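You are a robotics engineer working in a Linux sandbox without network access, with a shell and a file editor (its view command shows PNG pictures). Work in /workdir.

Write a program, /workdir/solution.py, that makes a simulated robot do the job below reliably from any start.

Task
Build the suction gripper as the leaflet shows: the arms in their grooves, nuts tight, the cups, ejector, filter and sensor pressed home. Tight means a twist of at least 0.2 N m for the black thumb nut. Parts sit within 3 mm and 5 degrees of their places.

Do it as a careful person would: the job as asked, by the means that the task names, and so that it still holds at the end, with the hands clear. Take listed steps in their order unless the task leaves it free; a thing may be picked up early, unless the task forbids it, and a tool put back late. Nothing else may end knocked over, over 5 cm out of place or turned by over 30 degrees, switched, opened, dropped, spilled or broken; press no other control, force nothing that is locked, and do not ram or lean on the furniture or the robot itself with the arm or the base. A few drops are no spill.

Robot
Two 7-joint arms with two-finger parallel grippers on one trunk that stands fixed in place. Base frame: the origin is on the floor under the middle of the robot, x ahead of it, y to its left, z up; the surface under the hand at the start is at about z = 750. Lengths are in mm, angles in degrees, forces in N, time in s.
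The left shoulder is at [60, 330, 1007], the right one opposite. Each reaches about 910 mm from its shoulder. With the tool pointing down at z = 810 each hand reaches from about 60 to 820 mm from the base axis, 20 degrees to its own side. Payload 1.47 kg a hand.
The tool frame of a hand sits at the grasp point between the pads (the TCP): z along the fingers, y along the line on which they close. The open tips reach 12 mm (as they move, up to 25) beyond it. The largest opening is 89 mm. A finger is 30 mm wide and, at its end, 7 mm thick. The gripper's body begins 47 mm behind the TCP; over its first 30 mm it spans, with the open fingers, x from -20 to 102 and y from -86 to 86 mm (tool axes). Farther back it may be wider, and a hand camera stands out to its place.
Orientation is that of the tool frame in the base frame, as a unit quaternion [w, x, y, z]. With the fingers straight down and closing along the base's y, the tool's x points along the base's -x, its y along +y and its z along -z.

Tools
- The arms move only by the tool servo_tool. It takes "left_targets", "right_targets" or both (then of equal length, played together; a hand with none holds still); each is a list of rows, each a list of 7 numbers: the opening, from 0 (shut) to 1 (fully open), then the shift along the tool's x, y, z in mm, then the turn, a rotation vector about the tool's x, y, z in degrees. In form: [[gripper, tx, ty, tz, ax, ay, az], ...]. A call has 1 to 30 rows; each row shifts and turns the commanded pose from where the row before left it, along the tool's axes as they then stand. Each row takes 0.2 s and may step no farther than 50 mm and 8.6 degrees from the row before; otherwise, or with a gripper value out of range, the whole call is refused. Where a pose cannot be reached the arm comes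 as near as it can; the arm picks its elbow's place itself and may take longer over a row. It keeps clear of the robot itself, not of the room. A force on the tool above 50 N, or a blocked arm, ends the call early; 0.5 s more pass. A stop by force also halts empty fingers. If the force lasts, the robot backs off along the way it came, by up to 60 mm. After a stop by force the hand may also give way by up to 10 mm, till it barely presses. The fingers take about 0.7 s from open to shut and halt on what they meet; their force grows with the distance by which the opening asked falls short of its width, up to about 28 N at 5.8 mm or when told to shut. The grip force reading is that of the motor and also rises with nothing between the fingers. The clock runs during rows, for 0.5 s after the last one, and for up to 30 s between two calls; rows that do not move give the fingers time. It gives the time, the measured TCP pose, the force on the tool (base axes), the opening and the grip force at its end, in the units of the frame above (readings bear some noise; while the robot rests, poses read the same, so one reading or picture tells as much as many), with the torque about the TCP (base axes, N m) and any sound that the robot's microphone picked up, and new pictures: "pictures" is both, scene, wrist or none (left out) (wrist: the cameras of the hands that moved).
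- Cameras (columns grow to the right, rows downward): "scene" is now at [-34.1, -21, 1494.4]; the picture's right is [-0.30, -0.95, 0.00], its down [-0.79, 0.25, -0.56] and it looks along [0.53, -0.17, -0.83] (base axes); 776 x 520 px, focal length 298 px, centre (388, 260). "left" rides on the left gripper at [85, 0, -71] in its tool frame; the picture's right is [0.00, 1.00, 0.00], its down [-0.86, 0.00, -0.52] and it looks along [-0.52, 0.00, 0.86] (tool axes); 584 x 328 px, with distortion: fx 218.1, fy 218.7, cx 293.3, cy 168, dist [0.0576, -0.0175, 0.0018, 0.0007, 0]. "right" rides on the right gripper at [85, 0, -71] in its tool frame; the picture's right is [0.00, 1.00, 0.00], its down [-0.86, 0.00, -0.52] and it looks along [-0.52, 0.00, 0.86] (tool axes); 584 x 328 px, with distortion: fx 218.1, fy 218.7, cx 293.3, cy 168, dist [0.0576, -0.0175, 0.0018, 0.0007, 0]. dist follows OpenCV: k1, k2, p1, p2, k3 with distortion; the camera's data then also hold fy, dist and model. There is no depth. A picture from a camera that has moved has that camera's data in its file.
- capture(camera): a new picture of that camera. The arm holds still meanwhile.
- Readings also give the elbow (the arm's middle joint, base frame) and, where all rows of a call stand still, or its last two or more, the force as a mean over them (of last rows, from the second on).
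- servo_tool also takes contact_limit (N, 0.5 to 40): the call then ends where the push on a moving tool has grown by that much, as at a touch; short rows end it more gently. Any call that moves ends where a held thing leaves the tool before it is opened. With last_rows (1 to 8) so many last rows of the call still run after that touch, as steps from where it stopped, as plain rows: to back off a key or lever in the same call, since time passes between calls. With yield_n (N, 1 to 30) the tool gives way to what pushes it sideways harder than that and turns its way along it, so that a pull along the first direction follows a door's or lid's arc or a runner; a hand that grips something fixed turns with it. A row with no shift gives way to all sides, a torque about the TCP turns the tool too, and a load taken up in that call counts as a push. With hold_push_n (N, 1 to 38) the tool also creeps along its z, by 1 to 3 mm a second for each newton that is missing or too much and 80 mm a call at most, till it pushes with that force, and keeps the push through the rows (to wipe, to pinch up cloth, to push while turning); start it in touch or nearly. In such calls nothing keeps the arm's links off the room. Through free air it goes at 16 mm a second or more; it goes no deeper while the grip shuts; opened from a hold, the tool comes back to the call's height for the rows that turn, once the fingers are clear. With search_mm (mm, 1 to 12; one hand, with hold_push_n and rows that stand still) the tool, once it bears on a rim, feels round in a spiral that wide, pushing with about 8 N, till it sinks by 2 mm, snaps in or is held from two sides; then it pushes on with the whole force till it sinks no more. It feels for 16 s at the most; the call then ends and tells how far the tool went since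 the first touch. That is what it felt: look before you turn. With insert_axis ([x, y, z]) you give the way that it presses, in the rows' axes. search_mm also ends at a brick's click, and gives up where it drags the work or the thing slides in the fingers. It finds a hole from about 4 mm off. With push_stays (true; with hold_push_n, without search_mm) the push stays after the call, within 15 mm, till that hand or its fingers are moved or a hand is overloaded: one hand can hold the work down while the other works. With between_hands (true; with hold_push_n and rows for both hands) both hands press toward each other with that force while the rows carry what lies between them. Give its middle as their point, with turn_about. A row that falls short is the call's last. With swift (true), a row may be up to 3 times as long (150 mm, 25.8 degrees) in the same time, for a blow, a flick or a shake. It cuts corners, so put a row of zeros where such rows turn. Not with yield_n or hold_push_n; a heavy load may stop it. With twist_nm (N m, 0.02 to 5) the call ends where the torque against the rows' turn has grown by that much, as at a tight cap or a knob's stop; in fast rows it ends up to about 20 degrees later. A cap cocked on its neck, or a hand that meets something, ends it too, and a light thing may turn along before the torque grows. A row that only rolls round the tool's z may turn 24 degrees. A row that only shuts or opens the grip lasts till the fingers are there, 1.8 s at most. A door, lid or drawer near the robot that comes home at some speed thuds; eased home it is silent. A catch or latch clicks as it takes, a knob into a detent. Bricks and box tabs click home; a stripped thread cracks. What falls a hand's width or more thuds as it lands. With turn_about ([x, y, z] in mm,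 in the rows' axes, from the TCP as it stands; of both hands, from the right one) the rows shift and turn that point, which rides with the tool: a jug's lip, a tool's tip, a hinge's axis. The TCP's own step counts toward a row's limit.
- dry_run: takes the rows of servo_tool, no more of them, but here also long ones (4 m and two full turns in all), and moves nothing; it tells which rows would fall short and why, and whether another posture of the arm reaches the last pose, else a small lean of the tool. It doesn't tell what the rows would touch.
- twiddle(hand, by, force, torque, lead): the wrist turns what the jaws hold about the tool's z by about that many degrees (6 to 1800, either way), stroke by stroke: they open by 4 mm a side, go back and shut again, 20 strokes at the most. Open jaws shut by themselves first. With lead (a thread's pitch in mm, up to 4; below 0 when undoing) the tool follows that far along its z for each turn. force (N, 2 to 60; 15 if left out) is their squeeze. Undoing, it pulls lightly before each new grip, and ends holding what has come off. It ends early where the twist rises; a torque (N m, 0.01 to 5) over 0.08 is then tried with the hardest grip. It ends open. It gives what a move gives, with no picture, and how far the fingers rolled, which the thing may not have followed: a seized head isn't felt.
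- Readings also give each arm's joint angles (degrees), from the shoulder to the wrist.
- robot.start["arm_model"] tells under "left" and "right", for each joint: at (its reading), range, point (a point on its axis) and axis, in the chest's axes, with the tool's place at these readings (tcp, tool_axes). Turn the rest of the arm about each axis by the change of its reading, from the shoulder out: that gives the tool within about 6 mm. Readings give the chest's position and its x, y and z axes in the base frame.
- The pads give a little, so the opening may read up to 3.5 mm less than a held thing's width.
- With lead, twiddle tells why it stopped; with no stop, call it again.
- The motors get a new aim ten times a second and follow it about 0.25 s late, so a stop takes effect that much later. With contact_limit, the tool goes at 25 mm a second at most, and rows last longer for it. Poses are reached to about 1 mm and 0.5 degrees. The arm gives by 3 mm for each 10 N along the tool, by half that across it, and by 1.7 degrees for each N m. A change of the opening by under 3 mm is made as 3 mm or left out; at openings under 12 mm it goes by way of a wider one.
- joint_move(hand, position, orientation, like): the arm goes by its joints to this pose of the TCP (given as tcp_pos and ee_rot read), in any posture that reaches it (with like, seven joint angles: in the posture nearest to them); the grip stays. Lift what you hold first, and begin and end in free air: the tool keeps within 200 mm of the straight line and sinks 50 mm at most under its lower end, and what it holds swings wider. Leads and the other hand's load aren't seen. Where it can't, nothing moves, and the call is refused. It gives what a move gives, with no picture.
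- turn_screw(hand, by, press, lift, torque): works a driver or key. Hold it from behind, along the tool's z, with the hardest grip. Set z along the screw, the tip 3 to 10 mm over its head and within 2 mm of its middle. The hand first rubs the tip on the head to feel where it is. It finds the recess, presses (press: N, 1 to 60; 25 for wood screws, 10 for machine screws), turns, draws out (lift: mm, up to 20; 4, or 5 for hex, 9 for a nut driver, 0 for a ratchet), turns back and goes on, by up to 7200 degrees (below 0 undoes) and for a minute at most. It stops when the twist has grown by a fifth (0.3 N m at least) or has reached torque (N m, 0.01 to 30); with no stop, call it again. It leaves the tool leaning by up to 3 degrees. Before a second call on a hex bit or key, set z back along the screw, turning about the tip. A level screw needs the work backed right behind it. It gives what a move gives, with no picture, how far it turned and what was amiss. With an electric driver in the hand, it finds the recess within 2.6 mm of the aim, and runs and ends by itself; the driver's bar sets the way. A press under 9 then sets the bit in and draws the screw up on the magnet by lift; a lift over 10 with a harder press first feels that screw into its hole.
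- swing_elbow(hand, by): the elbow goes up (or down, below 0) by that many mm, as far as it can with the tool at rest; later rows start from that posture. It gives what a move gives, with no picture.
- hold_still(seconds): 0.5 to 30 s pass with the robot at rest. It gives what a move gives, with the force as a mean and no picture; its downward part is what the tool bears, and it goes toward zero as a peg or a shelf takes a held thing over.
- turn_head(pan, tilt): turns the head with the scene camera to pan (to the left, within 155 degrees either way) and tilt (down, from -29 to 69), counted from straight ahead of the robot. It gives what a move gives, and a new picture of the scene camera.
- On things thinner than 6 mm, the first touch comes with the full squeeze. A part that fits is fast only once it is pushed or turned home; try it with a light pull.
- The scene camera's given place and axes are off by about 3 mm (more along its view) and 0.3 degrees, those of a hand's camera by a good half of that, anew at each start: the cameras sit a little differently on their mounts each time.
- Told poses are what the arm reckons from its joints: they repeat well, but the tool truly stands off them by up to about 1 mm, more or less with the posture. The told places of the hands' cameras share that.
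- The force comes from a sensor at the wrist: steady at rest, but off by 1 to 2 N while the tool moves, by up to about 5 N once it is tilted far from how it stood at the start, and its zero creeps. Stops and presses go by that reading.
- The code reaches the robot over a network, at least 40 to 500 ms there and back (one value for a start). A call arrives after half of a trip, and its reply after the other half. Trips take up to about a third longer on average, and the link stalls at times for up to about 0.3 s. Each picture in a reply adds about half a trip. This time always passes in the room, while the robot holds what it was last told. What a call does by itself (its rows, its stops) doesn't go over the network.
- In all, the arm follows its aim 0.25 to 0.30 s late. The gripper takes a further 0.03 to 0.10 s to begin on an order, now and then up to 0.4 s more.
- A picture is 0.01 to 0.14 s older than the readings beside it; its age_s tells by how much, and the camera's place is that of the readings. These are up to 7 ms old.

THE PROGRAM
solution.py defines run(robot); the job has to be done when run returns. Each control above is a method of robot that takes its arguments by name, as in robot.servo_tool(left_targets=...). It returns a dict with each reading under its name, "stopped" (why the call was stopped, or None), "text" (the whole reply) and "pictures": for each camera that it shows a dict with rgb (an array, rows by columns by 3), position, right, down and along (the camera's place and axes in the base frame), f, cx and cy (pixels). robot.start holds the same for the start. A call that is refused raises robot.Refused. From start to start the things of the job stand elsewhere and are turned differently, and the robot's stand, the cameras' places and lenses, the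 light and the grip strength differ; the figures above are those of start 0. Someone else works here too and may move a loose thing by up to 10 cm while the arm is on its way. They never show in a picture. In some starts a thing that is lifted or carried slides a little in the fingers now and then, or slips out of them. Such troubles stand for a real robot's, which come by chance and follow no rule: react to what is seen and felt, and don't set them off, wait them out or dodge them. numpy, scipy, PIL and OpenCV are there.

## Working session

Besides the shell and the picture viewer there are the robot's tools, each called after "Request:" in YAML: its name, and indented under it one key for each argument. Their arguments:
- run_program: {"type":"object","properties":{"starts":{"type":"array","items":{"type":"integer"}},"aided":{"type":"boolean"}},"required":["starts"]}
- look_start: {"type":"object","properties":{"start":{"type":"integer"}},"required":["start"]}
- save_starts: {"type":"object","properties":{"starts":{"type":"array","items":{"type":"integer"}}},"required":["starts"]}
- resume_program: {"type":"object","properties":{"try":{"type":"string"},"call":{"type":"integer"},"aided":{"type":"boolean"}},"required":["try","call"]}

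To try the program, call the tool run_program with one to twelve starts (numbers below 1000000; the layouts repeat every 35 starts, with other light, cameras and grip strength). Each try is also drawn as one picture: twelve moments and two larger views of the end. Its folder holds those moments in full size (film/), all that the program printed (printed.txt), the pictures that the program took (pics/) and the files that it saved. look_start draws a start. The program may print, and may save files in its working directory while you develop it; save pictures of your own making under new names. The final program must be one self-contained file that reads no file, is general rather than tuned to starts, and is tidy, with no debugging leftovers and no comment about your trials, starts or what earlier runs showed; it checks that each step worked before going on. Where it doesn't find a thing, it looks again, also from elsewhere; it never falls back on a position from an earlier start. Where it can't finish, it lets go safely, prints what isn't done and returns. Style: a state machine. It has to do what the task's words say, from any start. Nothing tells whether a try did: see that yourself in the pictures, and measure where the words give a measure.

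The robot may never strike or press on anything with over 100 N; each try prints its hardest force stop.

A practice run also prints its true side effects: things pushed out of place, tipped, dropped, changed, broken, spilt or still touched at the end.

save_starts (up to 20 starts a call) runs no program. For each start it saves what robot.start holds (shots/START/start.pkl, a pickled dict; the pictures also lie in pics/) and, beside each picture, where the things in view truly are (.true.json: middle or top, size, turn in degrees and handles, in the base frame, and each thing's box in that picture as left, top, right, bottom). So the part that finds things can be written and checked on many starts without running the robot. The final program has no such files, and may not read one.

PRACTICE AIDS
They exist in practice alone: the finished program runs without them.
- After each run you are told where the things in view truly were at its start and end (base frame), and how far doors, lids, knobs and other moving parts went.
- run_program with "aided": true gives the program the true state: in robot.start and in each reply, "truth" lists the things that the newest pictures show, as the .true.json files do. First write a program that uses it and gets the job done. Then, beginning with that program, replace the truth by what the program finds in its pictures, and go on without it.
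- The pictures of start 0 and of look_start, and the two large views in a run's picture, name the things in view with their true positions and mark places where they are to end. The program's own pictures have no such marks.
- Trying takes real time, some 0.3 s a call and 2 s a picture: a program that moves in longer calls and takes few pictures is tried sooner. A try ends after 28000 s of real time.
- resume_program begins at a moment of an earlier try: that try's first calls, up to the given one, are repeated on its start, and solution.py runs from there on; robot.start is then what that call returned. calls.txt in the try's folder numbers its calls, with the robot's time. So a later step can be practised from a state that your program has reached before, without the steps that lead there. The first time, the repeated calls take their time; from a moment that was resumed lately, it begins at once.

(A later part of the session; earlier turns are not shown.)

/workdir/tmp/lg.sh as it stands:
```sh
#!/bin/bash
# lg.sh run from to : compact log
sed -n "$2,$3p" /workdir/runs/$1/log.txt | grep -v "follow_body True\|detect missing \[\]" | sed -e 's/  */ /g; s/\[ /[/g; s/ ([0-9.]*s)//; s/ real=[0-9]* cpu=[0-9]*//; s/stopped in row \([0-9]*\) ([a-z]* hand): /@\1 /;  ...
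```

Request:
run_program:
  starts: [35,34,46,13,30,58,43,16,36,32,20,27]
  aided: true

```text
start 35: the program ran to its end; ended at 1502 s after 613 calls; force stops 0; side effects: none; picture: runs/014_start35/film.png
truly, at the start (base frame, mm): long silver arm middle [655.0, 150.0, 788.0], turned -90.0 degrees; short black arm middle [766.0, 86.0, 780.0], turned 106.0 degrees; long silver arm middle [707.0, -22.0, 768.0], turned 93.0 degrees; black thumb nut middle [298.0, 57.0, 759.0], turned 112.0 degrees; blue bellows cup middle [742.0, -78.0, 774.0], turned -160.0 degrees; blue bellows cup middle [752.0, -263.0, 774.0], turned 45.0 degrees; black thumb nut middle [480.0, 168.0, 767.0], turned -130.0 degrees; orange flat cup middle [572.0, -503.0, 770.0], turned -60.0 degrees; orange flat cup middle [655.0, -432.0, 770.0], turned -90.0 degrees; black thumb nut middle [432.0, -156.0, 759.0], turned -110.0 degrees; blue bellows cup middle [654.0, -508.0, 774.0], turned -69.0 degrees; blue bellows cup middle [790.0, -476.0, 766.0], turned -146.0 degrees; red ejector middle [589.0, -384.0, 767.0], turned -77.0 degrees; white filter middle [479.0, -318.0, 769.0], turned 124.0 degrees; green vacuum sensor middle [508.0, -411.0, 770.0], turned 55.0 degrees; gripper body middle [640.0, -170.0, 805.0], turned -90.0 degrees
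truly, at the end (base frame, mm): long silver arm middle [641.0, -58.0, 847.0], turned -90.0 degrees; short black arm middle [641.0, -170.0, 847.0], turned -90.0 degrees; long silver arm middle [640.0, -282.0, 847.0], turned 90.0 degrees; black thumb nut middle [657.0, -243.0, 834.0], turned -124.0 degrees; blue bellows cup middle [329.0, -110.0, 766.0], turned 99.0 degrees; blue bellows cup middle [409.0, -30.0, 766.0], turned 53.0 degrees; black thumb nut middle [640.0, -58.0, 848.0], turned -166.0 degrees; orange flat cup middle [572.0, -503.0, 770.0], turned -60.0 degrees; orange flat cup middle [655.0, -432.0, 770.0], turned -90.0 degrees; black thumb nut middle [640.0, -282.0, 848.0], turned -134.0 degrees; blue bellows cup middle [654.0, -508.0, 774.0], turned -69.0 degrees; blue bellows cup middle [790.0, -476.0, 766.0], turned -146.0 degrees; red ejector middle [589.0, -384.0, 767.0], turned -77.0 degrees; white filter middle [479.0, -318.0, 769.0], turned 124.0 degrees; green vacuum sensor middle [508.0, -411.0, 770.0], turned 56.0 degrees; white antistatic t-shirt middle [598.0, -671.0, 793.0], its own corners (two of the hem, then the upper outer ends) [[473.0, -677.0, 759.0], [618.0, -654.0, 752.0], [501.0, -776.0, 753.0], [516.0, -608.0, 751.0]], the middle of its top edge [725.0, -699.0, 763.0], 13% lying open
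the long arm met something over its place.
joint_move was refused: it found no way there; nothing moved.
joint_move was refused: it found no way there; nothing moved.
The long arm is not where it was.
The long arm is not where it was.
The long arm is not where it was.
There is no way to take the long arm where it lies.
There is no way to take the long arm where it lies.
There is no way to take the long arm where it lies.
There is no way to take the long arm where it lies.
The long arm is not where it was.
the long arm met something over its place.
The right nut is not in its place.
There is no way to take the thumb nut where it lies.
There is no way to take the thumb nut where it lies.
There is no way to take the thumb nut where it lies.
Not done: middle nut, far cup of the left arm, near cup of the left arm, far cup of the right arm, near cup of the right arm, far cup of the middle arm, near cup of the middle arm, ejector, filter, sensor.

start 34: the program ran to its end; ended at 2471 s after 1216 calls; force stops 0; side effects: none; picture: runs/014_start34/film.png
truly, at the start (base frame, mm): long silver arm middle [625.0, 202.0, 788.0], turned 83.0 degrees; short black arm middle [721.0, 94.0, 768.0], turned 129.0 degrees; long silver arm middle [546.0, 77.0, 780.0], turned -2.0 degrees; black thumb nut middle [486.0, -24.0, 767.0], turned 57.0 degrees; blue bellows cup middle [667.0, -304.0, 774.0], turned 151.0 degrees; blue bellows cup middle [790.0, -244.0, 766.0], turned 17.0 degrees; black thumb nut middle [440.0, 73.0, 761.0], turned -110.0 degrees; orange flat cup middle [754.0, -374.0, 770.0], turned 180.0 degrees; orange flat cup middle [584.0, -425.0, 770.0], turned 54.0 degrees; black thumb nut middle [432.0, -251.0, 759.0], turned 1.0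 degrees; blue bellows cup middle [699.0, -462.0, 774.0], turned -92.0 degrees; blue bellows cup middle [644.0, -367.0, 774.0], turned -71.0 degrees; red ejector middle [584.0, -330.0, 767.0], turned -64.0 degrees; white filter middle [338.0, -464.0, 761.0], turned 15.0 degrees; green vacuum sensor middle [480.0, -371.0, 770.0], turned 13.0 degrees; white antistatic t-shirt middle [598.0, -621.0, 793.0], its own corners (two of the hem, then the upper outer ends) [[473.0, -627.0, 759.0], [618.0, -604.0, 752.0], [501.0, -726.0, 753.0], [516.0, -558.0, 751.0]], the middle of its top edge [725.0, -649.0, 763.0], 13% lying open
truly, at the end (base frame, mm): long silver arm middle [640.0, -8.0, 847.0], turned 89.0 degrees; short black arm middle [640.0, -120.0, 847.0], turned 90.0 degrees; long silver arm middle [640.0, -232.0, 847.0], turned -90.0 degrees; black thumb nut middle [640.0, -232.0, 848.0], turned 14.0 degrees; blue bellows cup middle [718.0, -10.0, 877.0], turned 144.0 degrees; blue bellows cup middle [562.0, -7.0, 877.0], turned -107.0 degrees; black thumb nut middle [640.0, -8.0, 848.0], turned 46.0 degrees; orange flat cup middle [690.0, -121.0, 873.0], turned -176.0 degrees; orange flat cup middle [590.0, -120.0, 873.0], turned 60.0 degrees; black thumb nut middle [640.0, -120.0, 848.0], turned -35.0 degrees; blue bellows cup middle [562.0, -232.0, 877.0], turned -87.0 degrees; blue bellows cup middle [718.0, -232.0, 877.0], turned -68.0 degrees; red ejector middle [665.0, -64.0, 849.0], turned -31.0 degrees; white filter middle [607.0, -37.0, 839.0], turned -116.0 degrees; green vacuum sensor middle [480.0, -371.0, 770.0], turned 13.0 degrees; white antistatic t-shirt middle [598.0, -621.0, 793.0], its own corners (two of the hem, then the upper outer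 ends) [[473.0, -627.0, 759.0], [618.0, -604.0, 752.0], [501.0, -726.0, 753.0], [516.0, -558.0, 751.0]], the middle of its top edge [725.0, -649.0, 763.0], 13% lying open
the long arm is not in the fingers.
joint_move was refused: it found no way there; nothing moved.
The ejector is not in its place.
the right arm was stopped on its way: stopped (right hand): the held thing left the tool; the commanded pose is now the measured one.
the filter met something over its place.
the filter met something over its place.
The filter is not in its place.
the filter did not go in.
The filter is not in its place.
There is no way to take the filter where it lies.
the filter is not in the fingers.
There is no way to take the filter where it lies.
the filter is not in the fingers.
There is no way to take the filter where it lies.
the filter is not in the fingers.
There is no way to take the filter where it lies.
The filter is not where it was.
There is no way to take the filter where it lies.
The filter is not where it was.
There is no way to take the filter where it lies.
The filter is not where it was.
Not done: filter, sensor.

start 46: the program ran to its end; ended at 2166 s after 1018 calls; force stops 0; side effects: none; picture: runs/014_start46/film.png
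truly, at the start (base frame, mm): long silver arm middle [635.0, 273.0, 773.0], turned -87.0 degrees; short black arm middle [620.0, 136.0, 788.0], turned -80.0 degrees; long silver arm middle [767.0, 3.0, 780.0], turned 11.0 degrees; black thumb nut middle [433.0, 32.0, 763.0], turned 5.0 degrees; blue bellows cup middle [781.0, -145.0, 766.0], turned -19.0 degrees; blue bellows cup middle [540.0, -208.0, 774.0], turned -63.0 degrees; black thumb nut middle [428.0, -148.0, 759.0], turned -140.0 degrees; orange flat cup middle [689.0, -377.0, 770.0], turned 21.0 degrees; orange flat cup middle [779.0, -465.0, 762.0], turned -138.0 degrees; black thumb nut middle [428.0, -60.0, 759.0], turned 96.0 degrees; blue bellows cup middle [605.0, -365.0, 774.0], turned -88.0 degrees; blue bellows cup middle [604.0, -463.0, 774.0], turned -5.0 degrees; red ejector middle [759.0, -220.0, 767.0], turned -83.0 degrees; white filter middle [484.0, -417.0, 769.0], turned 47.0 degrees; green vacuum sensor middle [477.0, -344.0, 770.0], turned 38.0 degrees; gripper body middle [640.0, -120.0, 805.0], turned -90.0 degrees
truly, at the end (base frame, mm): long silver arm middle [639.0, -8.0, 847.0], turned 90.0 degrees; short black arm middle [640.0, -120.0, 847.0], turned -90.0 degrees; long silver arm middle [641.0, -232.0, 847.0], turned 90.0 degrees; black thumb nut middle [640.0, -8.0, 848.0], turned -116.0 degrees; blue bellows cup middle [717.0, -8.0, 877.0], turned -17.0 degrees; blue bellows cup middle [561.0, -8.0, 877.0], turned -69.0 degrees; black thumb nut middle [640.0, -120.0, 848.0], turned -166.0 degrees; orange flat cup middle [690.0, -120.0, 873.0], turned 24.0 degrees; orange flat cup middle [590.0, -121.0, 873.0], turned -139.0 degrees; black thumb nut middle [640.0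, -232.0, 848.0], turned 61.0 degrees; blue bellows cup middle [719.0, -232.0, 877.0], turned -88.0 degrees; blue bellows cup middle [563.0, -232.0, 877.0], turned 1.0 degrees; red ejector middle [666.0, -64.0, 849.0], turned 179.0 degrees; white filter middle [608.0, -92.0, 839.0], turned -4.0 degrees; green vacuum sensor middle [475.0, -343.0, 770.0], turned 126.0 degrees; white antistatic t-shirt middle [598.0, -621.0, 793.0], its own corners (two of the hem, then the upper outer ends) [[473.0, -627.0, 759.0], [618.0, -604.0, 752.0], [501.0, -726.0, 753.0], [516.0, -558.0, 751.0]], the middle of its top edge [725.0, -649.0, 763.0], 13% lying open
the long arm met something over its place.
the right arm was stopped on its way: stopped (right hand): the held thing left the tool; the commanded pose is now the measured one.
the filter met something over its place.
the filter met something over its place.
The filter is not in its place.
The filter is not where it was.
There is no way to take the filter where it lies.
There is no way to take the filter where it lies.
The filter is not where it was.
There is no way to take the filter where it lies.
The filter is not where it was.
There is no way to take the filter where it lies.
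There is no way to take the filter where it lies.
There is no way to take the filter where it lies.
the filter is not in the fingers.
There is no way to take the filter where it lies.
The filter is not where it was.
The filter is not where it was.
The filter is not where it was.
Not done: filter, sensor.

start 13: the program ran to its end; ended at 1997 s after 792 calls; force stops 0; side effects: none; picture: runs/014_start13/film.png
truly, at the start (base frame, mm): long silver arm middle [655.0, 250.0, 788.0], turned -90.0 degrees; short black arm middle [662.0, 150.0, 779.0], turned 87.0 degrees; long silver arm middle [655.0, 126.0, 788.0], turned -90.0 degrees; black thumb nut middle [531.0, 75.0, 767.0], turned 162.0 degrees; blue bellows cup middle [745.0, -27.0, 774.0], turned -173.0 degrees; blue bellows cup middle [705.0, -253.0, 774.0], turned -142.0 degrees; black thumb nut middle [386.0, 191.0, 759.0], turned -106.0 degrees; orange flat cup middle [782.0, -382.0, 762.0], turned 95.0 degrees; orange flat cup middle [602.0, -412.0, 770.0], turned -139.0 degrees; black thumb nut middle [473.0, 123.0, 767.0], turned 9.0 degrees; blue bellows cup middle [708.0, -340.0, 774.0], turned 82.0 degrees; blue bellows cup middle [764.0, -318.0, 774.0], turned -164.0 degrees; red ejector middle [598.0, -297.0, 767.0], turned -42.0 degrees; white filter middle [474.0, -146.0, 769.0], turned -32.0 degrees; green vacuum sensor middle [534.0, -289.0, 770.0], turned 108.0 degrees; gripper body middle [640.0, -70.0, 805.0], turned -90.0 degrees
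truly, at the end (base frame, mm): long silver arm middle [640.0, 42.0, 847.0], turned -89.0 degrees; short black arm middle [641.0, -70.0, 847.0], turned 90.0 degrees; long silver arm middle [641.0, -182.0, 847.0], turned -90.0 degrees; black thumb nut middle [640.0, -70.0, 848.0], turned 144.0 degrees; blue bellows cup middle [562.0, 41.0, 877.0], turned -63.0 degrees; blue bellows cup middle [718.0, 43.0, 877.0], turned 136.0 degrees; black thumb nut middle [640.0, 42.0, 848.0], turned -141.0 degrees; orange flat cup middle [691.0, -70.0, 873.0], turned 21.0 degrees; orange flat cup middle [591.0, -70.0, 873.0], turned -146.0 degrees; black thumb nut middle [640.0, -182.0, 848.0], turned -26.0 degrees; blue bellows cup middle [563.0, -182.0, 877.0], turned 73.0 degrees; blue bellows cup middle [719.0, -182.0, 877.0], turned -169.0 degrees; red ejector middle [666.0, -14.0, 849.0], turned -172.0 degrees; white filter middle [614.0, -14.0, 848.0], turned 36.0 degrees; green vacuum sensor middle [640.0, -126.0, 843.0], turned 11.0 degrees; white antistatic t-shirt middle [598.0, -571.0, 793.0], its own corners (two of the hem, then the upper outer ends) [[473.0, -577.0, 759.0], [618.0, -554.0, 752.0], [501.0, -676.0, 753.0], [516.0, -508.0, 751.0]], the middle of its top edge [725.0, -599.0, 763.0], 13% lying open
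the long arm is not in the fingers.
the filter met something over its place.
the right hand has no free way to its aim.
the right hand has no free way to its aim.
the right hand has no free way to its aim.
the right hand has no free way to its aim.
the right hand has no free way to its aim.
the right hand has no free way to its aim.
the right hand has no free way to its aim.
the right hand has no free way to its aim.
the right hand has no free way to its aim.
the right hand has no free way to its aim.
the right hand has no free way to its aim.
the filter met something over its place.
the filter met something over its place.
The gripper is built.

start 30: the program ran to its end; ended at 1213 s after 537 calls; force stops 0; side effects: none; picture: runs/014_start30/film.png
truly, at the start (base frame, mm): long silver arm middle [656.0, 322.0, 774.0], turned -94.0 degrees; short black arm middle [675.0, 171.0, 786.0], turned -141.0 degrees; long silver arm middle [536.0, 75.0, 780.0], turned 2.0 degrees; black thumb nut middle [430.0, 42.0, 759.0], turned -26.0 degrees; blue bellows cup middle [703.0, -238.0, 774.0], turned -173.0 degrees; blue bellows cup middle [604.0, -244.0, 774.0], turned 161.0 degrees; black thumb nut middle [379.0, -57.0, 759.0], turned -157.0 degrees; orange flat cup middle [602.0, -434.0, 770.0], turned -110.0 degrees; orange flat cup middle [640.0, -342.0, 770.0], turned 176.0 degrees; black thumb nut middle [528.0, -197.0, 767.0], turned -135.0 degrees; blue bellows cup middle [820.0, -384.0, 766.0], turned 100.0 degrees; blue bellows cup middle [660.0, -439.0, 774.0], turned 50.0 degrees; red ejector middle [643.0, -288.0, 767.0], turned 108.0 degrees; white filter middle [337.0, -361.0, 761.0], turned -10.0 degrees; green vacuum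 sensor middle [519.0, -449.0, 762.0], turned -165.0 degrees; gripper body middle [640.0, -70.0, 805.0], turned -90.0 degrees
truly, at the end (base frame, mm): long silver arm middle [640.0, 42.0, 847.0], turned -90.0 degrees; short black arm middle [640.0, -70.0, 847.0], turned -90.0 degrees; long silver arm middle [641.0, -182.0, 847.0], turned -90.0 degrees; black thumb nut middle [640.0, 42.0, 848.0], turned -60.0 degrees; blue bellows cup middle [703.0, -238.0, 774.0], turned -173.0 degrees; blue bellows cup middle [604.0, -244.0, 774.0], turned 161.0 degrees; black thumb nut middle [640.0, -182.0, 848.0], turned 173.0 degrees; orange flat cup middle [602.0, -434.0, 770.0], turned -110.0 degrees; orange flat cup middle [640.0, -342.0, 770.0], turned 176.0 degrees; black thumb nut middle [593.0, -122.0, 783.0], turned 103.0 degrees; blue bellows cup middle [820.0, -384.0, 766.0], turned 100.0 degrees; blue bellows cup middle [660.0, -439.0, 774.0], turned 50.0 degrees; red ejector middle [643.0, -288.0, 767.0], turned 108.0 degrees; white filter middle [337.0, -361.0, 761.0], turned -10.0 degrees; green vacuum sensor middle [519.0, -449.0, 762.0], turned -166.0 degrees; white antistatic t-shirt middle [598.0, -571.0, 793.0], its own corners (two of the hem, then the upper outer ends) [[473.0, -577.0, 759.0], [618.0, -554.0, 752.0], [501.0, -676.0, 753.0], [516.0, -508.0, 751.0]], the middle of its top edge [725.0, -599.0, 763.0], 13% lying open
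The long arm is not where it was.
The long arm is not where it was.
The middle nut is not in its place.
There is no way to take the thumb nut where it lies.
There is no way to take the thumb nut where it lies.
There is no way to take the thumb nut where it lies.
There is no way to take the thumb nut where it lies.
There is no way to take the thumb nut where it lies.
There is no way to take the thumb nut where it lies.
There is no way to take the thumb nut where it lies.
There is no way to take the thumb nut where it lies.
There is no way to take the thumb nut where it lies.
Not done: middle nut, far cup of the left arm, near cup of the left arm, far cup of the right arm, near cup of the right arm, far cup of the middle arm, near cup of the middle arm, ejector, filter, sensor.

start 58: the program ran to its end; ended at 2048 s after 905 calls; force stops 0; side effects: none; picture: runs/014_start58/film.png
truly, at the start (base frame, mm): long silver arm middle [639.0, 289.0, 780.0], turned -75.0 degrees; short black arm middle [652.0, 205.0, 786.0], turned 111.0 degrees; long silver arm middle [655.0, 126.0, 788.0], turned -90.0 degrees; black thumb nut middle [418.0, 65.0, 759.0], turned 110.0 degrees; blue bellows cup middle [594.0, -294.0, 774.0], turned -104.0 degrees; blue bellows cup middle [792.0, -116.0, 763.0], turned 86.0 degrees; black thumb nut middle [552.0, 179.0, 767.0], turned -163.0 degrees; orange flat cup middle [685.0, -325.0, 770.0], turned -32.0 degrees; orange flat cup middle [790.0, -347.0, 762.0], turned -159.0 degrees; black thumb nut middle [467.0, 172.0, 767.0], turned -105.0 degrees; blue bellows cup middle [826.0, -415.0, 766.0], turned -143.0 degrees; blue bellows cup middle [604.0, -374.0, 774.0], turned 128.0 degrees; red ejector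 middle [552.0, -33.0, 767.0], turned 120.0 degrees; white filter middle [470.0, -155.0, 769.0], turned 81.0 degrees; green vacuum sensor middle [425.0, -247.0, 762.0], turned -178.0 degrees; gripper body middle [640.0, -70.0, 805.0], turned -90.0 degrees
truly, at the end (base frame, mm): long silver arm middle [639.0, -183.0, 847.0], turned -90.0 degrees; short black arm middle [640.0, -70.0, 847.0], turned 90.0 degrees; long silver arm middle [640.0, 41.0, 847.0], turned -91.0 degrees; black thumb nut middle [640.0, -70.0, 848.0], turned 81.0 degrees; blue bellows cup middle [562.0, 42.0, 877.0], turned -97.0 degrees; blue bellows cup middle [718.0, 41.0, 877.0], turned 44.0 degrees; black thumb nut middle [640.0, -182.0, 848.0], turned 173.0 degrees; orange flat cup middle [690.0, -70.0, 874.0], turned -23.0 degrees; orange flat cup middle [590.0, -70.0, 874.0], turned -159.0 degrees; black thumb nut middle [640.0, 42.0, 848.0], turned -137.0 degrees; blue bellows cup middle [561.0, -183.0, 878.0], turned -42.0 degrees; blue bellows cup middle [717.0, -182.0, 877.0], turned 135.0 degrees; red ejector middle [727.0, -45.0, 771.0], turned -103.0 degrees; white filter middle [472.0, -156.0, 769.0], turned -7.0 degrees; green vacuum sensor middle [425.0, -247.0, 762.0], turned -178.0 degrees; white antistatic t-shirt middle [598.0, -571.0, 793.0], its own corners (two of the hem, then the upper outer ends) [[473.0, -577.0, 759.0], [618.0, -554.0, 752.0], [501.0, -676.0, 753.0], [516.0, -508.0, 751.0]], the middle of its top edge [725.0, -599.0, 763.0], 13% lying open
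the thumb nut is not in the fingers.
The ejector is not in its place.
There is no way to take the ejector where it lies.
There is no way to take the ejector where it lies.
There is no way to take the ejector where it lies.
There is no way to take the ejector where it lies.
There is no way to take the ejector where it lies.
There is no way to take the ejector where it lies.
There is no way to take the ejector where it lies.
There is no way to take the ejector where it lies.
There is no way to take the ejector where it lies.
There is no way to take the ejector where it lies.
Not done: ejector, filter, sensor.

start 43: the program ran to its end; ended at 2023 s after 859 calls; force stops 0; side effects: none; picture: runs/014_start43/film.png
truly, at the start (base frame, mm): long silver arm middle [655.0, 200.0, 788.0], turned -90.0 degrees; short black arm middle [655.0, 138.0, 788.0], turned -90.0 degrees; long silver arm middle [655.0, 76.0, 788.0], turned -90.0 degrees; black thumb nut middle [537.0, 142.0, 767.0], turned 74.0 degrees; blue bellows cup middle [792.0, -222.0, 766.0], turned 87.0 degrees; blue bellows cup middle [816.0, -130.0, 771.0], turned -38.0 degrees; black thumb nut middle [478.0, -60.0, 767.0], turned -131.0 degrees; orange flat cup middle [740.0, -429.0, 770.0], turned -166.0 degrees; orange flat cup middle [625.0, -362.0, 770.0], turned 120.0 degrees; black thumb nut middle [477.0, 107.0, 767.0], turned 5.0 degrees; blue bellows cup middle [567.0, -395.0, 774.0], turned 10.0 degrees; blue bellows cup middle [646.0, -477.0, 774.0], turned 163.0 degrees; red ejector middle [752.0, -309.0, 767.0], turned 11.0 degrees; white filter middle [499.0, -266.0, 769.0], turned 0.0 degrees; green vacuum sensor middle [493.0, -362.0, 770.0], turned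 97.0 degrees; gripper body middle [640.0, -120.0, 805.0], turned -90.0 degrees
truly, at the end (base frame, mm): long silver arm middle [641.0, -9.0, 847.0], turned -91.0 degrees; short black arm middle [639.0, -120.0, 847.0], turned -91.0 degrees; long silver arm middle [639.0, -232.0, 847.0], turned -91.0 degrees; black thumb nut middle [640.0, -8.0, 848.0], turned 38.0 degrees; blue bellows cup middle [563.0, -8.0, 877.0], turned -28.0 degrees; blue bellows cup middle [719.0, -10.0, 877.0], turned -122.0 degrees; black thumb nut middle [639.0, -120.0, 848.0], turned -150.0 degrees; orange flat cup middle [589.0, -119.0, 874.0], turned -165.0 degrees; orange flat cup middle [689.0, -121.0, 874.0], turned 119.0 degrees; black thumb nut middle [638.0, -232.0, 848.0], turned -33.0 degrees; blue bellows cup middle [717.0, -233.0, 877.0], turned 11.0 degrees; blue bellows cup middle [561.0, -231.0, 877.0], turned 163.0 degrees; red ejector middle [720.0, -82.0, 771.0], turned -77.0 degrees; white filter middle [500.0, -264.0, 769.0], turned 64.0 degrees; green vacuum sensor middle [495.0, -362.0, 770.0], turned 8.0 degrees; white antistatic t-shirt middle [598.0, -621.0, 793.0], its own corners (two of the hem, then the upper outer ends) [[473.0, -627.0, 759.0], [618.0, -604.0, 752.0], [501.0, -726.0, 753.0], [516.0, -558.0, 751.0]], the middle of its top edge [725.0, -649.0, 763.0], 13% lying open
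The ejector is not in its place.
There is no way to take the ejector where it lies.
There is no way to take the ejector where it lies.
There is no way to take the ejector where it lies.
There is no way to take the ejector where it lies.
There is no way to take the ejector where it lies.
There is no way to take the ejector where it lies.
There is no way to take the ejector where it lies.
There is no way to take the ejector where it lies.
There is no way to take the ejector where it lies.
There is no way to take the ejector where it lies.
Not done: ejector, filter, sensor.

start 16: the program ran to its end; ended at 549 s after 251 calls; force stops 0; side effects: none; picture: runs/014_start16/film.png
truly, at the start (base frame, mm): long silver arm middle [655.0, 200.0, 788.0], turned -90.0 degrees; short black arm middle [655.0, 138.0, 788.0], turned -90.0 degrees; long silver arm middle [785.0, -31.0, 772.0], turned -1.0 degrees; black thumb nut middle [480.0, 208.0, 767.0], turned -131.0 degrees; blue bellows cup middle [637.0, -298.0, 774.0], turned -45.0 degrees; blue bellows cup middle [540.0, -13.0, 774.0], turned 23.0 degrees; black thumb nut middle [536.0, 152.0, 767.0], turned -60.0 degrees; orange flat cup middle [557.0, -408.0, 770.0], turned -100.0 degrees; orange flat cup middle [786.0, -404.0, 762.0], turned 154.0 degrees; black thumb nut middle [434.0, 64.0, 763.0], turned 95.0 degrees; blue bellows cup middle [682.0, -546.0, 766.0], turned 91.0 degrees; blue bellows cup middle [625.0, -481.0, 774.0], turned 34.0 degrees; red ejector middle [801.0, -316.0, 759.0], turned 104.0 degrees; white filter middle [342.0, -369.0, 761.0], turned -19.0 degrees; green vacuum sensor middle [411.0, -225.0, 762.0], turned 30.0 degrees; folded white t-shirt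 middle [627.0, 434.0, 779.0], turned -89.0 degrees
truly, at the end (base frame, mm): long silver arm middle [640.0, -8.0, 847.0], turned -90.0 degrees; short black arm middle [655.0, 138.0, 788.0], turned -90.0 degrees; long silver arm middle [785.0, -31.0, 772.0], turned -1.0 degrees; black thumb nut middle [480.0, 208.0, 767.0], turned -131.0 degrees; blue bellows cup middle [637.0, -298.0, 774.0], turned -45.0 degrees; blue bellows cup middle [391.0, -340.0, 766.0], turned 11.0 degrees; black thumb nut middle [536.0, 152.0, 767.0], turned -60.0 degrees; orange flat cup middle [557.0, -408.0, 770.0], turned -100.0 degrees; orange flat cup middle [786.0, -404.0, 762.0], turned 154.0 degrees; black thumb nut middle [434.0, 64.0, 763.0], turned 95.0 degrees; blue bellows cup middle [682.0, -546.0, 766.0], turned 91.0 degrees; blue bellows cup middle [625.0, -481.0, 774.0], turned 34.0 degrees; red ejector middle [801.0, -316.0, 759.0], turned 104.0 degrees; white filter middle [342.0, -369.0, 761.0], turned -19.0 degrees; green vacuum sensor middle [411.0, -225.0, 762.0], turned 30.0 degrees; white antistatic t-shirt middle [598.0, -621.0, 793.0], its own corners (two of the hem, then the upper outer ends) [[473.0, -627.0, 759.0], [618.0, -604.0, 752.0], [501.0, -726.0, 753.0], [516.0, -558.0, 751.0]], the middle of its top edge [725.0, -649.0, 763.0], 13% lying open
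The long arm is not where it was.
The long arm is not where it was.
The long arm is not where it was.
The long arm is not where it was.
The long arm is not where it was.
The long arm is not where it was.
The long arm is not where it was.
The long arm is not where it was.
The long arm is not where it was.
The long arm is not where it was.
The long arm is not where it was.
The long arm is not where it was.
The long arm is not where it was.
The long arm is not where it was.
The long arm is not where it was.
The long arm is not where it was.
Not done: right arm, middle arm, left nut, right nut, middle nut, far cup of the left arm, near cup of the left arm, far cup of the right arm, near cup of the right arm, far cup of the middle arm, near cup of the middle arm, ejector, filter, sensor.

start 36: the program ran to its end; ended at 1870 s after 851 calls; force stops 0; side effects: none; picture: runs/014_start36/film.png
truly, at the start (base frame, mm): long silver arm middle [717.0, 237.0, 780.0], turned -87.0 degrees; short black arm middle [655.0, 138.0, 788.0], turned -90.0 degrees; long silver arm middle [655.0, 76.0, 788.0], turned -90.0 degrees; black thumb nut middle [464.0, 27.0, 767.0], turned -28.0 degrees; blue bellows cup middle [769.0, -157.0, 774.0], turned 167.0 degrees; blue bellows cup middle [696.0, -305.0, 774.0], turned -36.0 degrees; black thumb nut middle [487.0, -37.0, 767.0], turned 2.0 degrees; orange flat cup middle [577.0, -505.0, 762.0], turned -2.0 degrees; orange flat cup middle [790.0, -469.0, 762.0], turned -166.0 degrees; black thumb nut middle [530.0, -187.0, 767.0], turned -154.0 degrees; blue bellows cup middle [717.0, -479.0, 774.0], turned -71.0 degrees; blue bellows cup middle [654.0, -366.0, 774.0], turned -3.0 degrees; red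 ejector middle [578.0, -311.0, 767.0], turned 65.0 degrees; white filter middle [423.0, -264.0, 761.0], turned 49.0 degrees; green vacuum sensor middle [502.0, -256.0, 770.0], turned -7.0 degrees; gripper body middle [640.0, -120.0, 805.0], turned -90.0 degrees
truly, at the end (base frame, mm): long silver arm middle [641.0, -8.0, 847.0], turned -90.0 degrees; short black arm middle [641.0, -120.0, 847.0], turned -90.0 degrees; long silver arm middle [640.0, -232.0, 847.0], turned -90.0 degrees; black thumb nut middle [640.0, -8.0, 848.0], turned -59.0 degrees; blue bellows cup middle [719.0, -8.0, 877.0], turned 174.0 degrees; blue bellows cup middle [563.0, -8.0, 877.0], turned -29.0 degrees; black thumb nut middle [640.0, -232.0, 848.0], turned -11.0 degrees; orange flat cup middle [591.0, -120.0, 873.0], turned -88.0 degrees; orange flat cup middle [691.0, -120.0, 873.0], turned -161.0 degrees; black thumb nut middle [640.0, -120.0, 848.0], turned -176.0 degrees; blue bellows cup middle [562.0, -232.0, 877.0], turned -57.0 degrees; blue bellows cup middle [718.0, -233.0, 877.0], turned -13.0 degrees; red ejector middle [581.0, -312.0, 767.0], turned -21.0 degrees; white filter middle [423.0, -264.0, 761.0], turned 49.0 degrees; green vacuum sensor middle [550.0, -444.0, 777.0], turned 111.0 degrees; white antistatic t-shirt middle [598.0, -620.0, 792.0], its own corners (two of the hem, then the upper outer ends) [[473.0, -627.0, 758.0], [618.0, -604.0, 751.0], [501.0, -726.0, 753.0], [516.0, -558.0, 751.0]], the middle of its top edge [725.0, -649.0, 763.0], 13% lying open
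The right nut is not in its place.
The thumb nut is not where it was.
The thumb nut is not where it was.
The thumb nut is not where it was.
the thumb nut is not in the fingers.
There is no way to take the ejector where it lies.
There is no way to take the ejector where it lies.
There is no way to take the ejector where it lies.
There is no way to take the ejector where it lies.
There is no way to take the ejector where it lies.
There is no way to take the ejector where it lies.
There is no way to take the ejector where it lies.
There is no way to take the ejector where it lies.
There is no way to take the ejector where it lies.
Not done: ejector, filter, sensor.

start 32: the program ran to its end; ended at 1669 s after 719 calls; force stops 0; side effects: none; picture: runs/014_start32/film.png
truly, at the start (base frame, mm): long silver arm middle [671.0, 238.0, 780.0], turned -80.0 degrees; short black arm middle [674.0, 88.0, 768.0], turned 95.0 degrees; long silver arm middle [729.0, 48.0, 780.0], turned -84.0 degrees; black thumb nut middle [495.0, -6.0, 767.0], turned -166.0 degrees; blue bellows cup middle [798.0, -351.0, 766.0], turned -32.0 degrees; blue bellows cup middle [783.0, -145.0, 766.0], turned -178.0 degrees; black thumb nut middle [457.0, 128.0, 767.0], turned 134.0 degrees; orange flat cup middle [650.0, -399.0, 770.0], turned 155.0 degrees; orange flat cup middle [771.0, -507.0, 762.0], turned -91.0 degrees; black thumb nut middle [491.0, -58.0, 767.0], turned 39.0 degrees; blue bellows cup middle [576.0, -475.0, 774.0], turned -96.0 degrees; blue bellows cup middle [648.0, -474.0, 774.0], turned -58.0 degrees; red ejector middle [726.0, -169.0, 767.0], turned 178.0 degrees; white filter middle [416.0, -260.0, 761.0], turned 43.0 degrees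; green vacuum sensor middle [458.0, -511.0, 767.0], turned -109.0 degrees; gripper body middle [640.0, -120.0, 805.0], turned -90.0 degrees
truly, at the end (base frame, mm): long silver arm middle [640.0, -232.0, 847.0], turned -90.0 degrees; short black arm middle [639.0, -121.0, 847.0], turned -90.0 degrees; long silver arm middle [639.0, -9.0, 847.0], turned -90.0 degrees; black thumb nut middle [640.0, -232.0, 848.0], turned 164.0 degrees; blue bellows cup middle [561.0, -8.0, 877.0], turned -19.0 degrees; blue bellows cup middle [718.0, -9.0, 877.0], turned 172.0 degrees; black thumb nut middle [640.0, -8.0, 848.0], turned 102.0 degrees; orange flat cup middle [689.0, -120.0, 874.0], turned 161.0 degrees; orange flat cup middle [589.0, -121.0, 873.0], turned -90.0 degrees; black thumb nut middle [640.0, -120.0, 848.0], turned 10.0 degrees; blue bellows cup middle [562.0, -232.0, 877.0], turned -100.0 degrees; blue bellows cup middle [718.0, -233.0, 877.0], turned -59.0 degrees; red ejector middle [726.0, -169.0, 767.0], turned 178.0 degrees; white filter middle [416.0, -260.0, 761.0], turned 43.0 degrees; green vacuum sensor middle [458.0, -511.0, 767.0], turned -109.0 degrees; white antistatic t-shirt middle [598.0, -621.0, 793.0], its own corners (two of the hem, then the upper outer ends) [[473.0, -627.0, 759.0], [618.0, -604.0, 752.0], [501.0, -726.0, 753.0], [516.0, -558.0, 751.0]], the middle of its top edge [725.0, -649.0, 763.0], 13% lying open
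The thumb nut is not where it was.
There is no way to take the ejector where it lies.
There is no way to take the ejector where it lies.
There is no way to take the ejector where it lies.
There is no way to take the ejector where it lies.
There is no way to take the ejector where it lies.
There is no way to take the ejector where it lies.
There is no way to take the ejector where it lies.
There is no way to take the ejector where it lies.
There is no way to take the ejector where it lies.
There is no way to take the ejector where it lies.
Not done: ejector, filter, sensor.

start 20: the program ran to its end; ended at 2060 s after 993 calls; force stops 0; side effects: none; picture: runs/014_start20/film.png
truly, at the start (base frame, mm): long silver arm middle [769.0, 248.0, 780.0], turned -88.0 degrees; short black arm middle [705.0, 138.0, 788.0], turned -90.0 degrees; long silver arm middle [705.0, 76.0, 788.0], turned -90.0 degrees; black thumb nut middle [557.0, -117.0, 767.0], turned -136.0 degrees; blue bellows cup middle [807.0, -229.0, 774.0], turned 67.0 degrees; blue bellows cup middle [746.0, -333.0, 774.0], turned 107.0 degrees; black thumb nut middle [396.0, 32.0, 759.0], turned 71.0 degrees; orange flat cup middle [811.0, -367.0, 770.0], turned -103.0 degrees; orange flat cup middle [666.0, -375.0, 770.0], turned 20.0 degrees; black thumb nut middle [423.0, -132.0, 759.0], turned -20.0 degrees; blue bellows cup middle [787.0, -482.0, 774.0], turned -19.0 degrees; blue bellows cup middle [815.0, -425.0, 774.0], turned 145.0 degrees; red ejector middle [595.0, -186.0, 767.0], turned 76.0 degrees; white filter middle [568.0, -415.0, 769.0], turned -104.0 degrees; green vacuum sensor middle [450.0, -281.0, 762.0], turned 52.0 degrees; white antistatic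 t-shirt middle [648.0, -621.0, 793.0], its own corners (two of the hem, then the upper outer ends) [[523.0, -627.0, 759.0], [668.0, -604.0, 752.0], [551.0, -726.0, 753.0], [566.0, -558.0, 751.0]], the middle of its top edge [775.0, -649.0, 763.0], 13% lying open
truly, at the end (base frame, mm): long silver arm middle [689.0, -8.0, 847.0], turned -90.0 degrees; short black arm middle [690.0, -120.0, 847.0], turned -91.0 degrees; long silver arm middle [689.0, -232.0, 847.0], turned -90.0 degrees; black thumb nut middle [689.0, -232.0, 848.0], turned -169.0 degrees; blue bellows cup middle [611.0, -8.0, 877.0], turned 59.0 degrees; blue bellows cup middle [767.0, -8.0, 877.0], turned 108.0 degrees; black thumb nut middle [690.0, -8.0, 848.0], turned 51.0 degrees; orange flat cup middle [740.0, -121.0, 874.0], turned -97.0 degrees; orange flat cup middle [640.0, -120.0, 874.0], turned 21.0 degrees; black thumb nut middle [689.0, -120.0, 848.0], turned -54.0 degrees; blue bellows cup middle [610.0, -232.0, 878.0], turned -11.0 degrees; blue bellows cup middle [767.0, -232.0, 877.0], turned 141.0 degrees; red ejector middle [715.0, -64.0, 849.0], turned -171.0 degrees; white filter middle [663.0, -64.0, 848.0], turned -167.0 degrees; green vacuum sensor middle [689.0, -175.0, 843.0], turned -161.0 degrees
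the right arm was stopped on its way: stopped (right hand): the held thing left the tool; the commanded pose is now the measured one.
The near cup of the left arm is not in its place.
the fingers met something 15 mm short of the blue cup.
the right arm was stopped on its way: None.
the sensor is not in the fingers.
the right arm was stopped on its way: stopped (right hand): the held thing left the tool; the commanded pose is now the measured one.
The gripper is built.

start 27: the program ran to its end; ended at 1784 s after 826 calls; force stops 0; side effects: none; picture: runs/014_start27/film.png
truly, at the start (base frame, mm): long silver arm middle [655.0, 200.0, 788.0], turned -90.0 degrees; short black arm middle [671.0, 178.0, 780.0], turned 94.0 degrees; long silver arm middle [655.0, 76.0, 788.0], turned -90.0 degrees; black thumb nut middle [531.0, 182.0, 767.0], turned 73.0 degrees; blue bellows cup middle [814.0, -326.0, 766.0], turned -6.0 degrees; blue bellows cup middle [754.0, -162.0, 774.0], turned 157.0 degrees; black thumb nut middle [428.0, -76.0, 759.0], turned -33.0 degrees; orange flat cup middle [695.0, -357.0, 770.0], turned -40.0 degrees; orange flat cup middle [759.0, -470.0, 770.0], turned -87.0 degrees; black thumb nut middle [429.0, 155.0, 759.0], turned -143.0 degrees; blue bellows cup middle [595.0, -361.0, 774.0], turned -21.0 degrees; blue bellows cup middle [708.0, -460.0, 774.0], turned -172.0 degrees; red ejector middle [736.0, -260.0, 767.0], turned 46.0 degrees; white filter middle [460.0, -319.0, 769.0], turned -116.0 degrees; green vacuum sensor middle [553.0, -416.0, 770.0], turned -59.0 degrees; white antistatic t-shirt middle [598.0, -621.0, 793.0], its own corners (two of the hem, then the upper outer ends) [[473.0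, -627.0, 759.0], [618.0, -604.0, 752.0], [501.0, -726.0, 753.0], [516.0, -558.0, 751.0]], the middle of its top edge [725.0, -649.0, 763.0], 13% lying open
truly, at the end (base frame, mm): long silver arm middle [641.0, -8.0, 847.0], turned -90.0 degrees; short black arm middle [641.0, -120.0, 847.0], turned 91.0 degrees; long silver arm middle [641.0, -232.0, 847.0], turned -90.0 degrees; black thumb nut middle [640.0, -8.0, 848.0], turned 42.0 degrees; blue bellows cup middle [563.0, -7.0, 877.0], turned 1.0 degrees; blue bellows cup middle [719.0, -8.0, 877.0], turned -56.0 degrees; black thumb nut middle [640.0, -120.0, 848.0], turned -53.0 degrees; orange flat cup middle [691.0, -120.0, 873.0], turned -44.0 degrees; orange flat cup middle [591.0, -121.0, 874.0], turned -83.0 degrees; black thumb nut middle [640.0, -232.0, 848.0], turned -172.0 degrees; blue bellows cup middle [719.0, -233.0, 877.0], turned -15.0 degrees; blue bellows cup middle [563.0, -232.0, 877.0], turned -165.0 degrees; red ejector middle [666.0, -64.0, 849.0], turned -145.0 degrees; white filter middle [613.0, -64.0, 848.0], turned 56.0 degrees; green vacuum sensor middle [640.0, -176.0, 843.0], turned -83.0 degrees; white antistatic t-shirt middle [598.0, -621.0, 793.0], its own corners (two of the hem, then the upper outer ends) [[473.0, -627.0, 759.0], [618.0, -604.0, 752.0], [501.0, -726.0, 753.0], [516.0, -558.0, 751.0]], the middle of its top edge [725.0, -649.0, 763.0], 13% lying open
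the filter met something over its place.
The gripper is built.
```

```bash
cd /workdir; tail -qn1 runs/014_*/log.txt; for s in 58 43 34; do echo == $s; n=$(grep -n "\-> ejector" runs/014_start$s/log.txt | head -1 | cut -d: -f1); m=$(grep -n "PRINT The ejector is not in its" runs/014_start$s/log.txt | head -1 | cut -d: -f1); tmp/lg.sh 014_start$s $((m-42)) $m 190; done
```

```text
END t=1997 real=4342 cpu=165
END t=549 real=933 cpu=123
END t=2060 real=4572 cpu=161
END t=1784 real=4167 cpu=117
END t=1213 real=2321 cpu=130
END t=1669 real=3424 cpu=119
END t=2471 real=5162 cpu=224
END t=1502 real=2887 cpu=187
END t=1870 real=3903 cpu=148
END t=2023 real=4005 cpu=141
END t=2166 real=4325 cpu=188
END t=2048 real=4047 cpu=150
== 58
 #618 look 146
 trace ejector q2.7 est [666.2 -15.4 885.2] tilt 2.0 yaw -163.8 | true err [2.2 -1.4 -0.8] tilt 1 yaw 159.0
 #619 r n3 d[1.1 -0. -14.2] T1.7 p [645.6 -15.4 890.4] F [-0.2 0. -0.1] w 18.0 
 line_up off 1.28
 #620 look 147
 trace ejector q2.9 est [667. -15.9 870. ] tilt 0.6 yaw -16.3 | true err [3. -0.9 -1. ] tilt 2 yaw 159.0
 #621 r n2 d[-0.6 0.2 -7.8] T1.6 p [644.8 -14.1 882.1] F [-0.2 0.1 -0.1] w 18.0 
 line_up off 0.38
 #622 look 148
 trace ejector q2.9 est [665.5 -15.3 862. ] tilt 0.4 yaw -141.1 | true err [2.5 -1.3 -1. ] tilt 2 yaw 159.0
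 #623 r n1 d[1.3 -0.5 0.7] T1.6 p [646.2 -14.8 883.5] F [-0.1 0. -0.2] w 18.0 
 line_up off 1.25
 #624 look 149
 trace ejector q2.9 est [666.5 -16.2 862.8] tilt 0.2 yaw 156.1 | true err [2.5 -1.2 -1.2] tilt 2 yaw 159.0
 #625 r n1 d[0.1 0.4 -0.5] T1.4 p [646.1 -14.9 883.4] F [-0.1 0.2 -0.1] w 18.0 
 line_up off 0.59
 #626 r n9 d[-0. -0. -12.] T2.0 p [646.6 -14.5 878.6] F [-0.3 0. 0.3] w 18.0 @7 TOUCH
 #627 r n3 d[0. 0. 0.] T17.3 p [651.4 -14.3 872.8] F [-1.5 11.4 6.8] w 18.0 the right tool went since the first touch: [4.4, -0.1, -5.6]
 #628 r n7 d[-0.7 -0.7 -5.3] T2.2 p [651.2 -14.4 872.8] F [-2.5 10. 12.4] w 18.0 
 #629 r n8 d[-0.7 -1.5 -5.6] T2.3 p [651.1 -14.8 872.5] F [-2.9 10.2 18.1] w 18.0 
 #630 r n8 d[-0.9 -1. -5.6] T2.3 p [651.4 -15.4 872. ] F [-3.9 9.6 23. ] w 18.0 
 #631 r n8 d[-1.4 -1. -5.8] T2.4 p [651.8 -16. 871.4] F [-3.2 9.1 28.1] w 18.0 
 #632 r n8 d[-1.1 -1.2 -5.8] T2.8 p [652.1 -15.1 866.4] F [-0.1 0.6 0.9] w 18.0 stops so far: 1 | @8 the arm was blocked
 #633 r n6 d[2.4 -9.8 -6.2] T2.0 p [651.9 -15.9 866.5] F [-5.6 6.5 7.3] w 18.0 stops so far: 1
 #634 r n2 d[-0.6 -2.9 -0.8] T1.1 p [651.8 -16.2 866.4] F [-2.7 9.3 7.1] w 18.0 stops so far: 1
 #635 r n1 d[-0. -1.4 -0.2] T1.0 p [651.7 -16.3 866.5] F [-2. 10.6 6.6] w 18.0 stops so far: 1
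 #636 r n1 d[0. 0. 0.] T1.5 p [651.7 -16.3 866.4] F [-0.6 0.1 0.2] w 40.0 stops so far: 1
 #637 r n6 d[0. 0.1 15. ] T1.9 p [654.2 -29.5 873.6] F [-0.2 -0.1 0.1] w 40.0 stops so far: 1
 #638 r n8 d[0. 0.2 40. ] T2.4 p [654.4 -29.6 913.7] F [-0.3 0.2 0.2] w 40.0 stops so far: 1
VERIFY t=1532 call=638
 #639 look 150
 #640 joint r T4.2 p [400.1 -219.5 1100.4] F [0. 0.3 -0.1] w 40.0 stops so far: 1
 #641 joint r T3.2 p [652.9 -16.2 906.2] F [-0.2 0.1 -0.1] w 40.0 stops so far: 1
 #642 r n1 d[0. 0. 0.] T2.3 p [652.8 -16.2 905.9] F [-0.2 0.1 0. ] w 88.4 stops so far: 1
 #643 look 151
 trace ejector q-3.0 est [665.8 -26.8 836.1] tilt 28.7 yaw -92.1 | true err [-61.2 18.2 65.1] tilt 72 yaw -103.0
 follow_part ejector [-0.1 -0.1 -9.8] 28.7
PRINT The ejector is not in its place. 
== 43
 #570 joint l T2.0 p [371.1 52.4 894.5] F [0.4 -0.9 0.3] w 18.0 
 #571 joint l T2.5 p [597.7 -35.2 1107.2] F [-0.1 -0.3 0.3] w 18.0 
 #572 joint l T1.5 p [647.7 -69.1 907.9] F [0.2 -0.1 0.8] w 18.0 
MOUNT t=1447 call=572
 #573 look 136
 trace ejector q2.5 est [667.5 -64.3 886.4] tilt 0.9 yaw -149.2 | true err [1.5 0.7 0.4] tilt 0 yaw -175.0
 #574 l n3 d[-0.8 0.2 -14.9] T1.9 p [645.9 -69.6 891.9] F [0. -0.5 0.6] w 18.0 
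 line_up off 1.83
 #575 look 137
 trace ejector q2.5 est [665.8 -64.5 870.9] tilt 1.2 yaw -171.3 | true err [1.8 0.5 -0.1] tilt 1 yaw -175.0
 #576 l n2 d[0.8 0.2 -7.3] T1.8 p [646.8 -69. 885.1] F [0.2 -0.4 0.4] w 18.0 
 line_up off 0.59
 #577 look 138
 trace ejector q2.5 est [666.4 -64.1 862.8] tilt 0.2 yaw 21.1 | true err [2.4 0.9 -0.2] tilt 3 yaw -175.0
 #578 l n1 d[-0.3 -0.3 0.3] T1.6 p [646.7 -69. 885.1] F [0.1 -0.3 0.4] w 18.0 
 line_up off 0.43
 #579 l n7 d[-0. 0. -10.5] T2.1 p [646.7 -70.5 881. ] F [0.1 -0.4 1. ] w 18.0 @7 TOUCH
 #580 l n3 d[0. 0. 0.] T11.5 p [639.2 -84.7 875. ] F [-0.3 -0.9 0.7] w 18.5 the left tool went since the first touch: [-7.9, -14.4, -5.7] | @3 it sank and bears again, or is held from two si
 #581 l n7 d[-0.6 0.7 -5.5] T2.2 p [639.5 -82.7 869.1] F [0.3 -0.6 0.4] w 18.5 
 #582 l n8 d[-0.4 0.2 -5.7] T2.4 p [639.2 -82.9 867.5] F [0.1 1. 5.2] w 18.5 
 #583 l n8 d[0.1 1.4 -5.7] T2.4 p [639.5 -82.7 867.3] F [-2.5 1.5 11.6] w 18.5 
 #584 l n8 d[-1.2 0.8 -6.1] T2.4 p [640.9 -81.9 866.9] F [0.3 0.7 15.4] w 18.5 
 #585 l n8 d[-0.7 0.7 -5.7] T2.5 p [641.6 -81.4 866.5] F [0.6 1.5 21.4] w 18.0 
 #586 l n8 d[-0.6 1.2 -5.7] T2.4 p [641.9 -81.5 866.1] F [0.3 2.6 26.4] w 18.5 
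 #587 l n8 d[-0.6 1.9 -5.9] T2.4 p [641.5 -80.5 861.7] F [0.4 1.1 28. ] w 18.0 
 #588 l n13 d[4.5 -2.5 24.3] T3.4 p [641.2 -79.7 861.9] F [1.4 -1. 4.8] w 18.0 
 #589 l n3 d[1.4 -0.2 3.9] T1.5 p [641. -79.3 862.1] F [-0.1 -1.5 1.9] w 18.0 
 #590 l n1 d[0. 0. 0.] T1.2 p [643.5 -74.3 861.1] F [1.6 2.7 0.6] w 39.2 
 #591 l n5 d[-0.1 0.3 15. ] T1.8 p [641.2 -78.3 876.8] F [0.4 -0.4 0.3] w 40.0 
 #592 l n9 d[-0.2 0.7 40. ] T2.6 p [640.9 -77.5 917.4] F [0.2 -0.9 0.3] w 40.0 
VERIFY t=1493 call=592
 #593 look 139
 #594 joint l T4.1 p [400.1 220. 1099.7] F [0.7 -0.7 1. ] w 40.0 
 #595 joint l T3.0 p [645.9 -68.6 904. ] F [0.6 -1. 0.5] w 40.0 
 #596 l n1 d[0. 0. 0.] T1.4 p [646. -68.8 904.3] F [0.6 -1. 0.6] w 88.9 
 #597 look 140
 trace ejector q-2.9 est [666.2 -55. 837.2] tilt 24.5 yaw 89.5 | true err [-53.8 27. 66.2] tilt 67 yaw -77.0
 follow_part ejector [0.1 0. -9.8] 24.6
PRINT The ejector is not in its place. 
== 34
 trace ejector q2.7 est [402.1 1.2 813. ] tilt 91.0 yaw -152.6 | true err [1.1 1.2 0. ] tilt 90 yaw -60.0
 place ejector tilt 0 left c8.0 lean 31 alpha 31 roll -0 open 40 at [645. -68.3 867.1]
 #555 joint l T3.7 p [399.8 220. 1100. ] F [-0.9 -0.4 0.3] w 18.1 
 #556 joint l T3.3 p [645. -68.2 903.9] F [-0.8 -0.2 -0.1] w 18.1 
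MOUNT t=1276 call=556
 #557 look 129
 trace ejector q2.5 est [665.5 -63.3 885. ] tilt 2.0 yaw 167.3 | true err [1.5 0.7 0. ] tilt 2 yaw -172.0
 #558 l n3 d[1.1 -1.3 -13.9] T1.5 p [646. -69.5 890.2] F [-0.6 -0.2 0.7] w 18.1 
 line_up off 1.66
 #559 look 130
 trace ejector q2.5 est [667.1 -64.2 870.7] tilt 1.4 yaw 165.7 | true err [3.1 0.8 -0.3] tilt 1 yaw -172.0
 #560 l n2 d[-0.6 -0.5 -7.2] T1.3 p [645.1 -69.9 883.1] F [-0.8 -0.4 0.4] w 18.1 
 line_up off 2.12
 #561 look 131
 trace ejector q2.3 est [665.9 -65.1 863.1] tilt 0.5 yaw 112.5 | true err [2.9 -0.1 0.1] tilt 3 yaw -172.0
 #562 l n1 d[0.3 0.1 0.3] T1.0 p [645.2 -69.7 883.1] F [-0.8 -0.3 0.2] w 18.1 
 line_up off 0.52
 #563 l n7 d[-0. -0. -10.] T1.7 p [645.1 -70.2 878.5] F [-0.9 -0.3 1.2] w 18.1 @6 TOUCH
 #564 l n3 d[0. 0. 0.] T11.0 p [641.3 -80.8 870.5] F [-0.5 -0.2 0.4] w 18.4 the left tool went since the first touch: [-4.7, -9.9, -8.2]
 #565 l n7 d[-0.6 0.7 -5.5] T2.0 p [640.9 -80.6 867.7] F [-2. 0.1 4.4] w 18.4 
 #566 l n8 d[-1.1 0.4 -5.7] T2.2 p [640.8 -80.6 867.5] F [-2.9 0.4 9.5] w 18.4 
 #567 l n8 d[-1.4 0.4 -5.8] T2.2 p [639. -81.1 866.3] F [-4.5 1.2 14.4] w 18.4 
 #568 l n8 d[-1.1 0.7 -6.1] T2.2 p [638.3 -81.3 865.7] F [-5.5 2.4 21. ] w 18.4 
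 #569 l n9 d[-0.9 1.4 -6.4] T2.3 p [638.2 -81.2 865.5] F [-7. 2.3 27.7] w 18.4 
 #570 l n9 d[-1.6 0.8 -6.6] T2.4 p [638.1 -81.2 865.3] F [-6.7 2.9 33.2] w 18.4 
 #571 l n15 d[1.8 -4.6 27.8] T3.6 p [638.3 -81.3 865.8] F [2.2 -1.4 5. ] w 18.4 
 #572 l n3 d[1.6 -0.7 4.6] T1.2 p [637.5 -81.4 865.7] F [-0.1 -0.6 1.3] w 18.4 
 #573 l n1 d[0. 0. 0.] T1.0 p [637.2 -77.5 864.5] F [-3.9 5.1 1.4] w 39.5 
 #574 l n5 d[0.1 -0.5 15. ] T1.6 p [637.5 -81.1 879.9] F [-1.6 2.2 -0.9] w 39.5 
 #575 l n8 d[0.3 -1.2 40. ] T2.2 p [638.2 -83.1 921.1] F [-0.6 -0.3 0.5] w 40.1 
VERIFY t=1316 call=575
 #576 look 132
 #577 joint l T3.5 p [400.1 220.6 1099.7] F [-0.8 -0.6 0.7] w 40.1 
 #578 joint l T2.8 p [643.9 -70.4 903.8] F [-0.6 -0.3 0.7] w 40.1 
 #579 l n1 d[0. 0. 0.] T1.2 p [643.7 -70.4 903.7] F [-0.8 -0.3 0.5] w 88.3 
 #580 look 133
 trace ejector q-3.0 est [662.1 -55.1 844.6] tilt 26.3 yaw 110.1 | true err [156.1 33.9 77.6] tilt 90 yaw 86.0
 follow_part ejector [0.1 0. -1.7] 26.3
PRINT The ejector is not in its place. 
```

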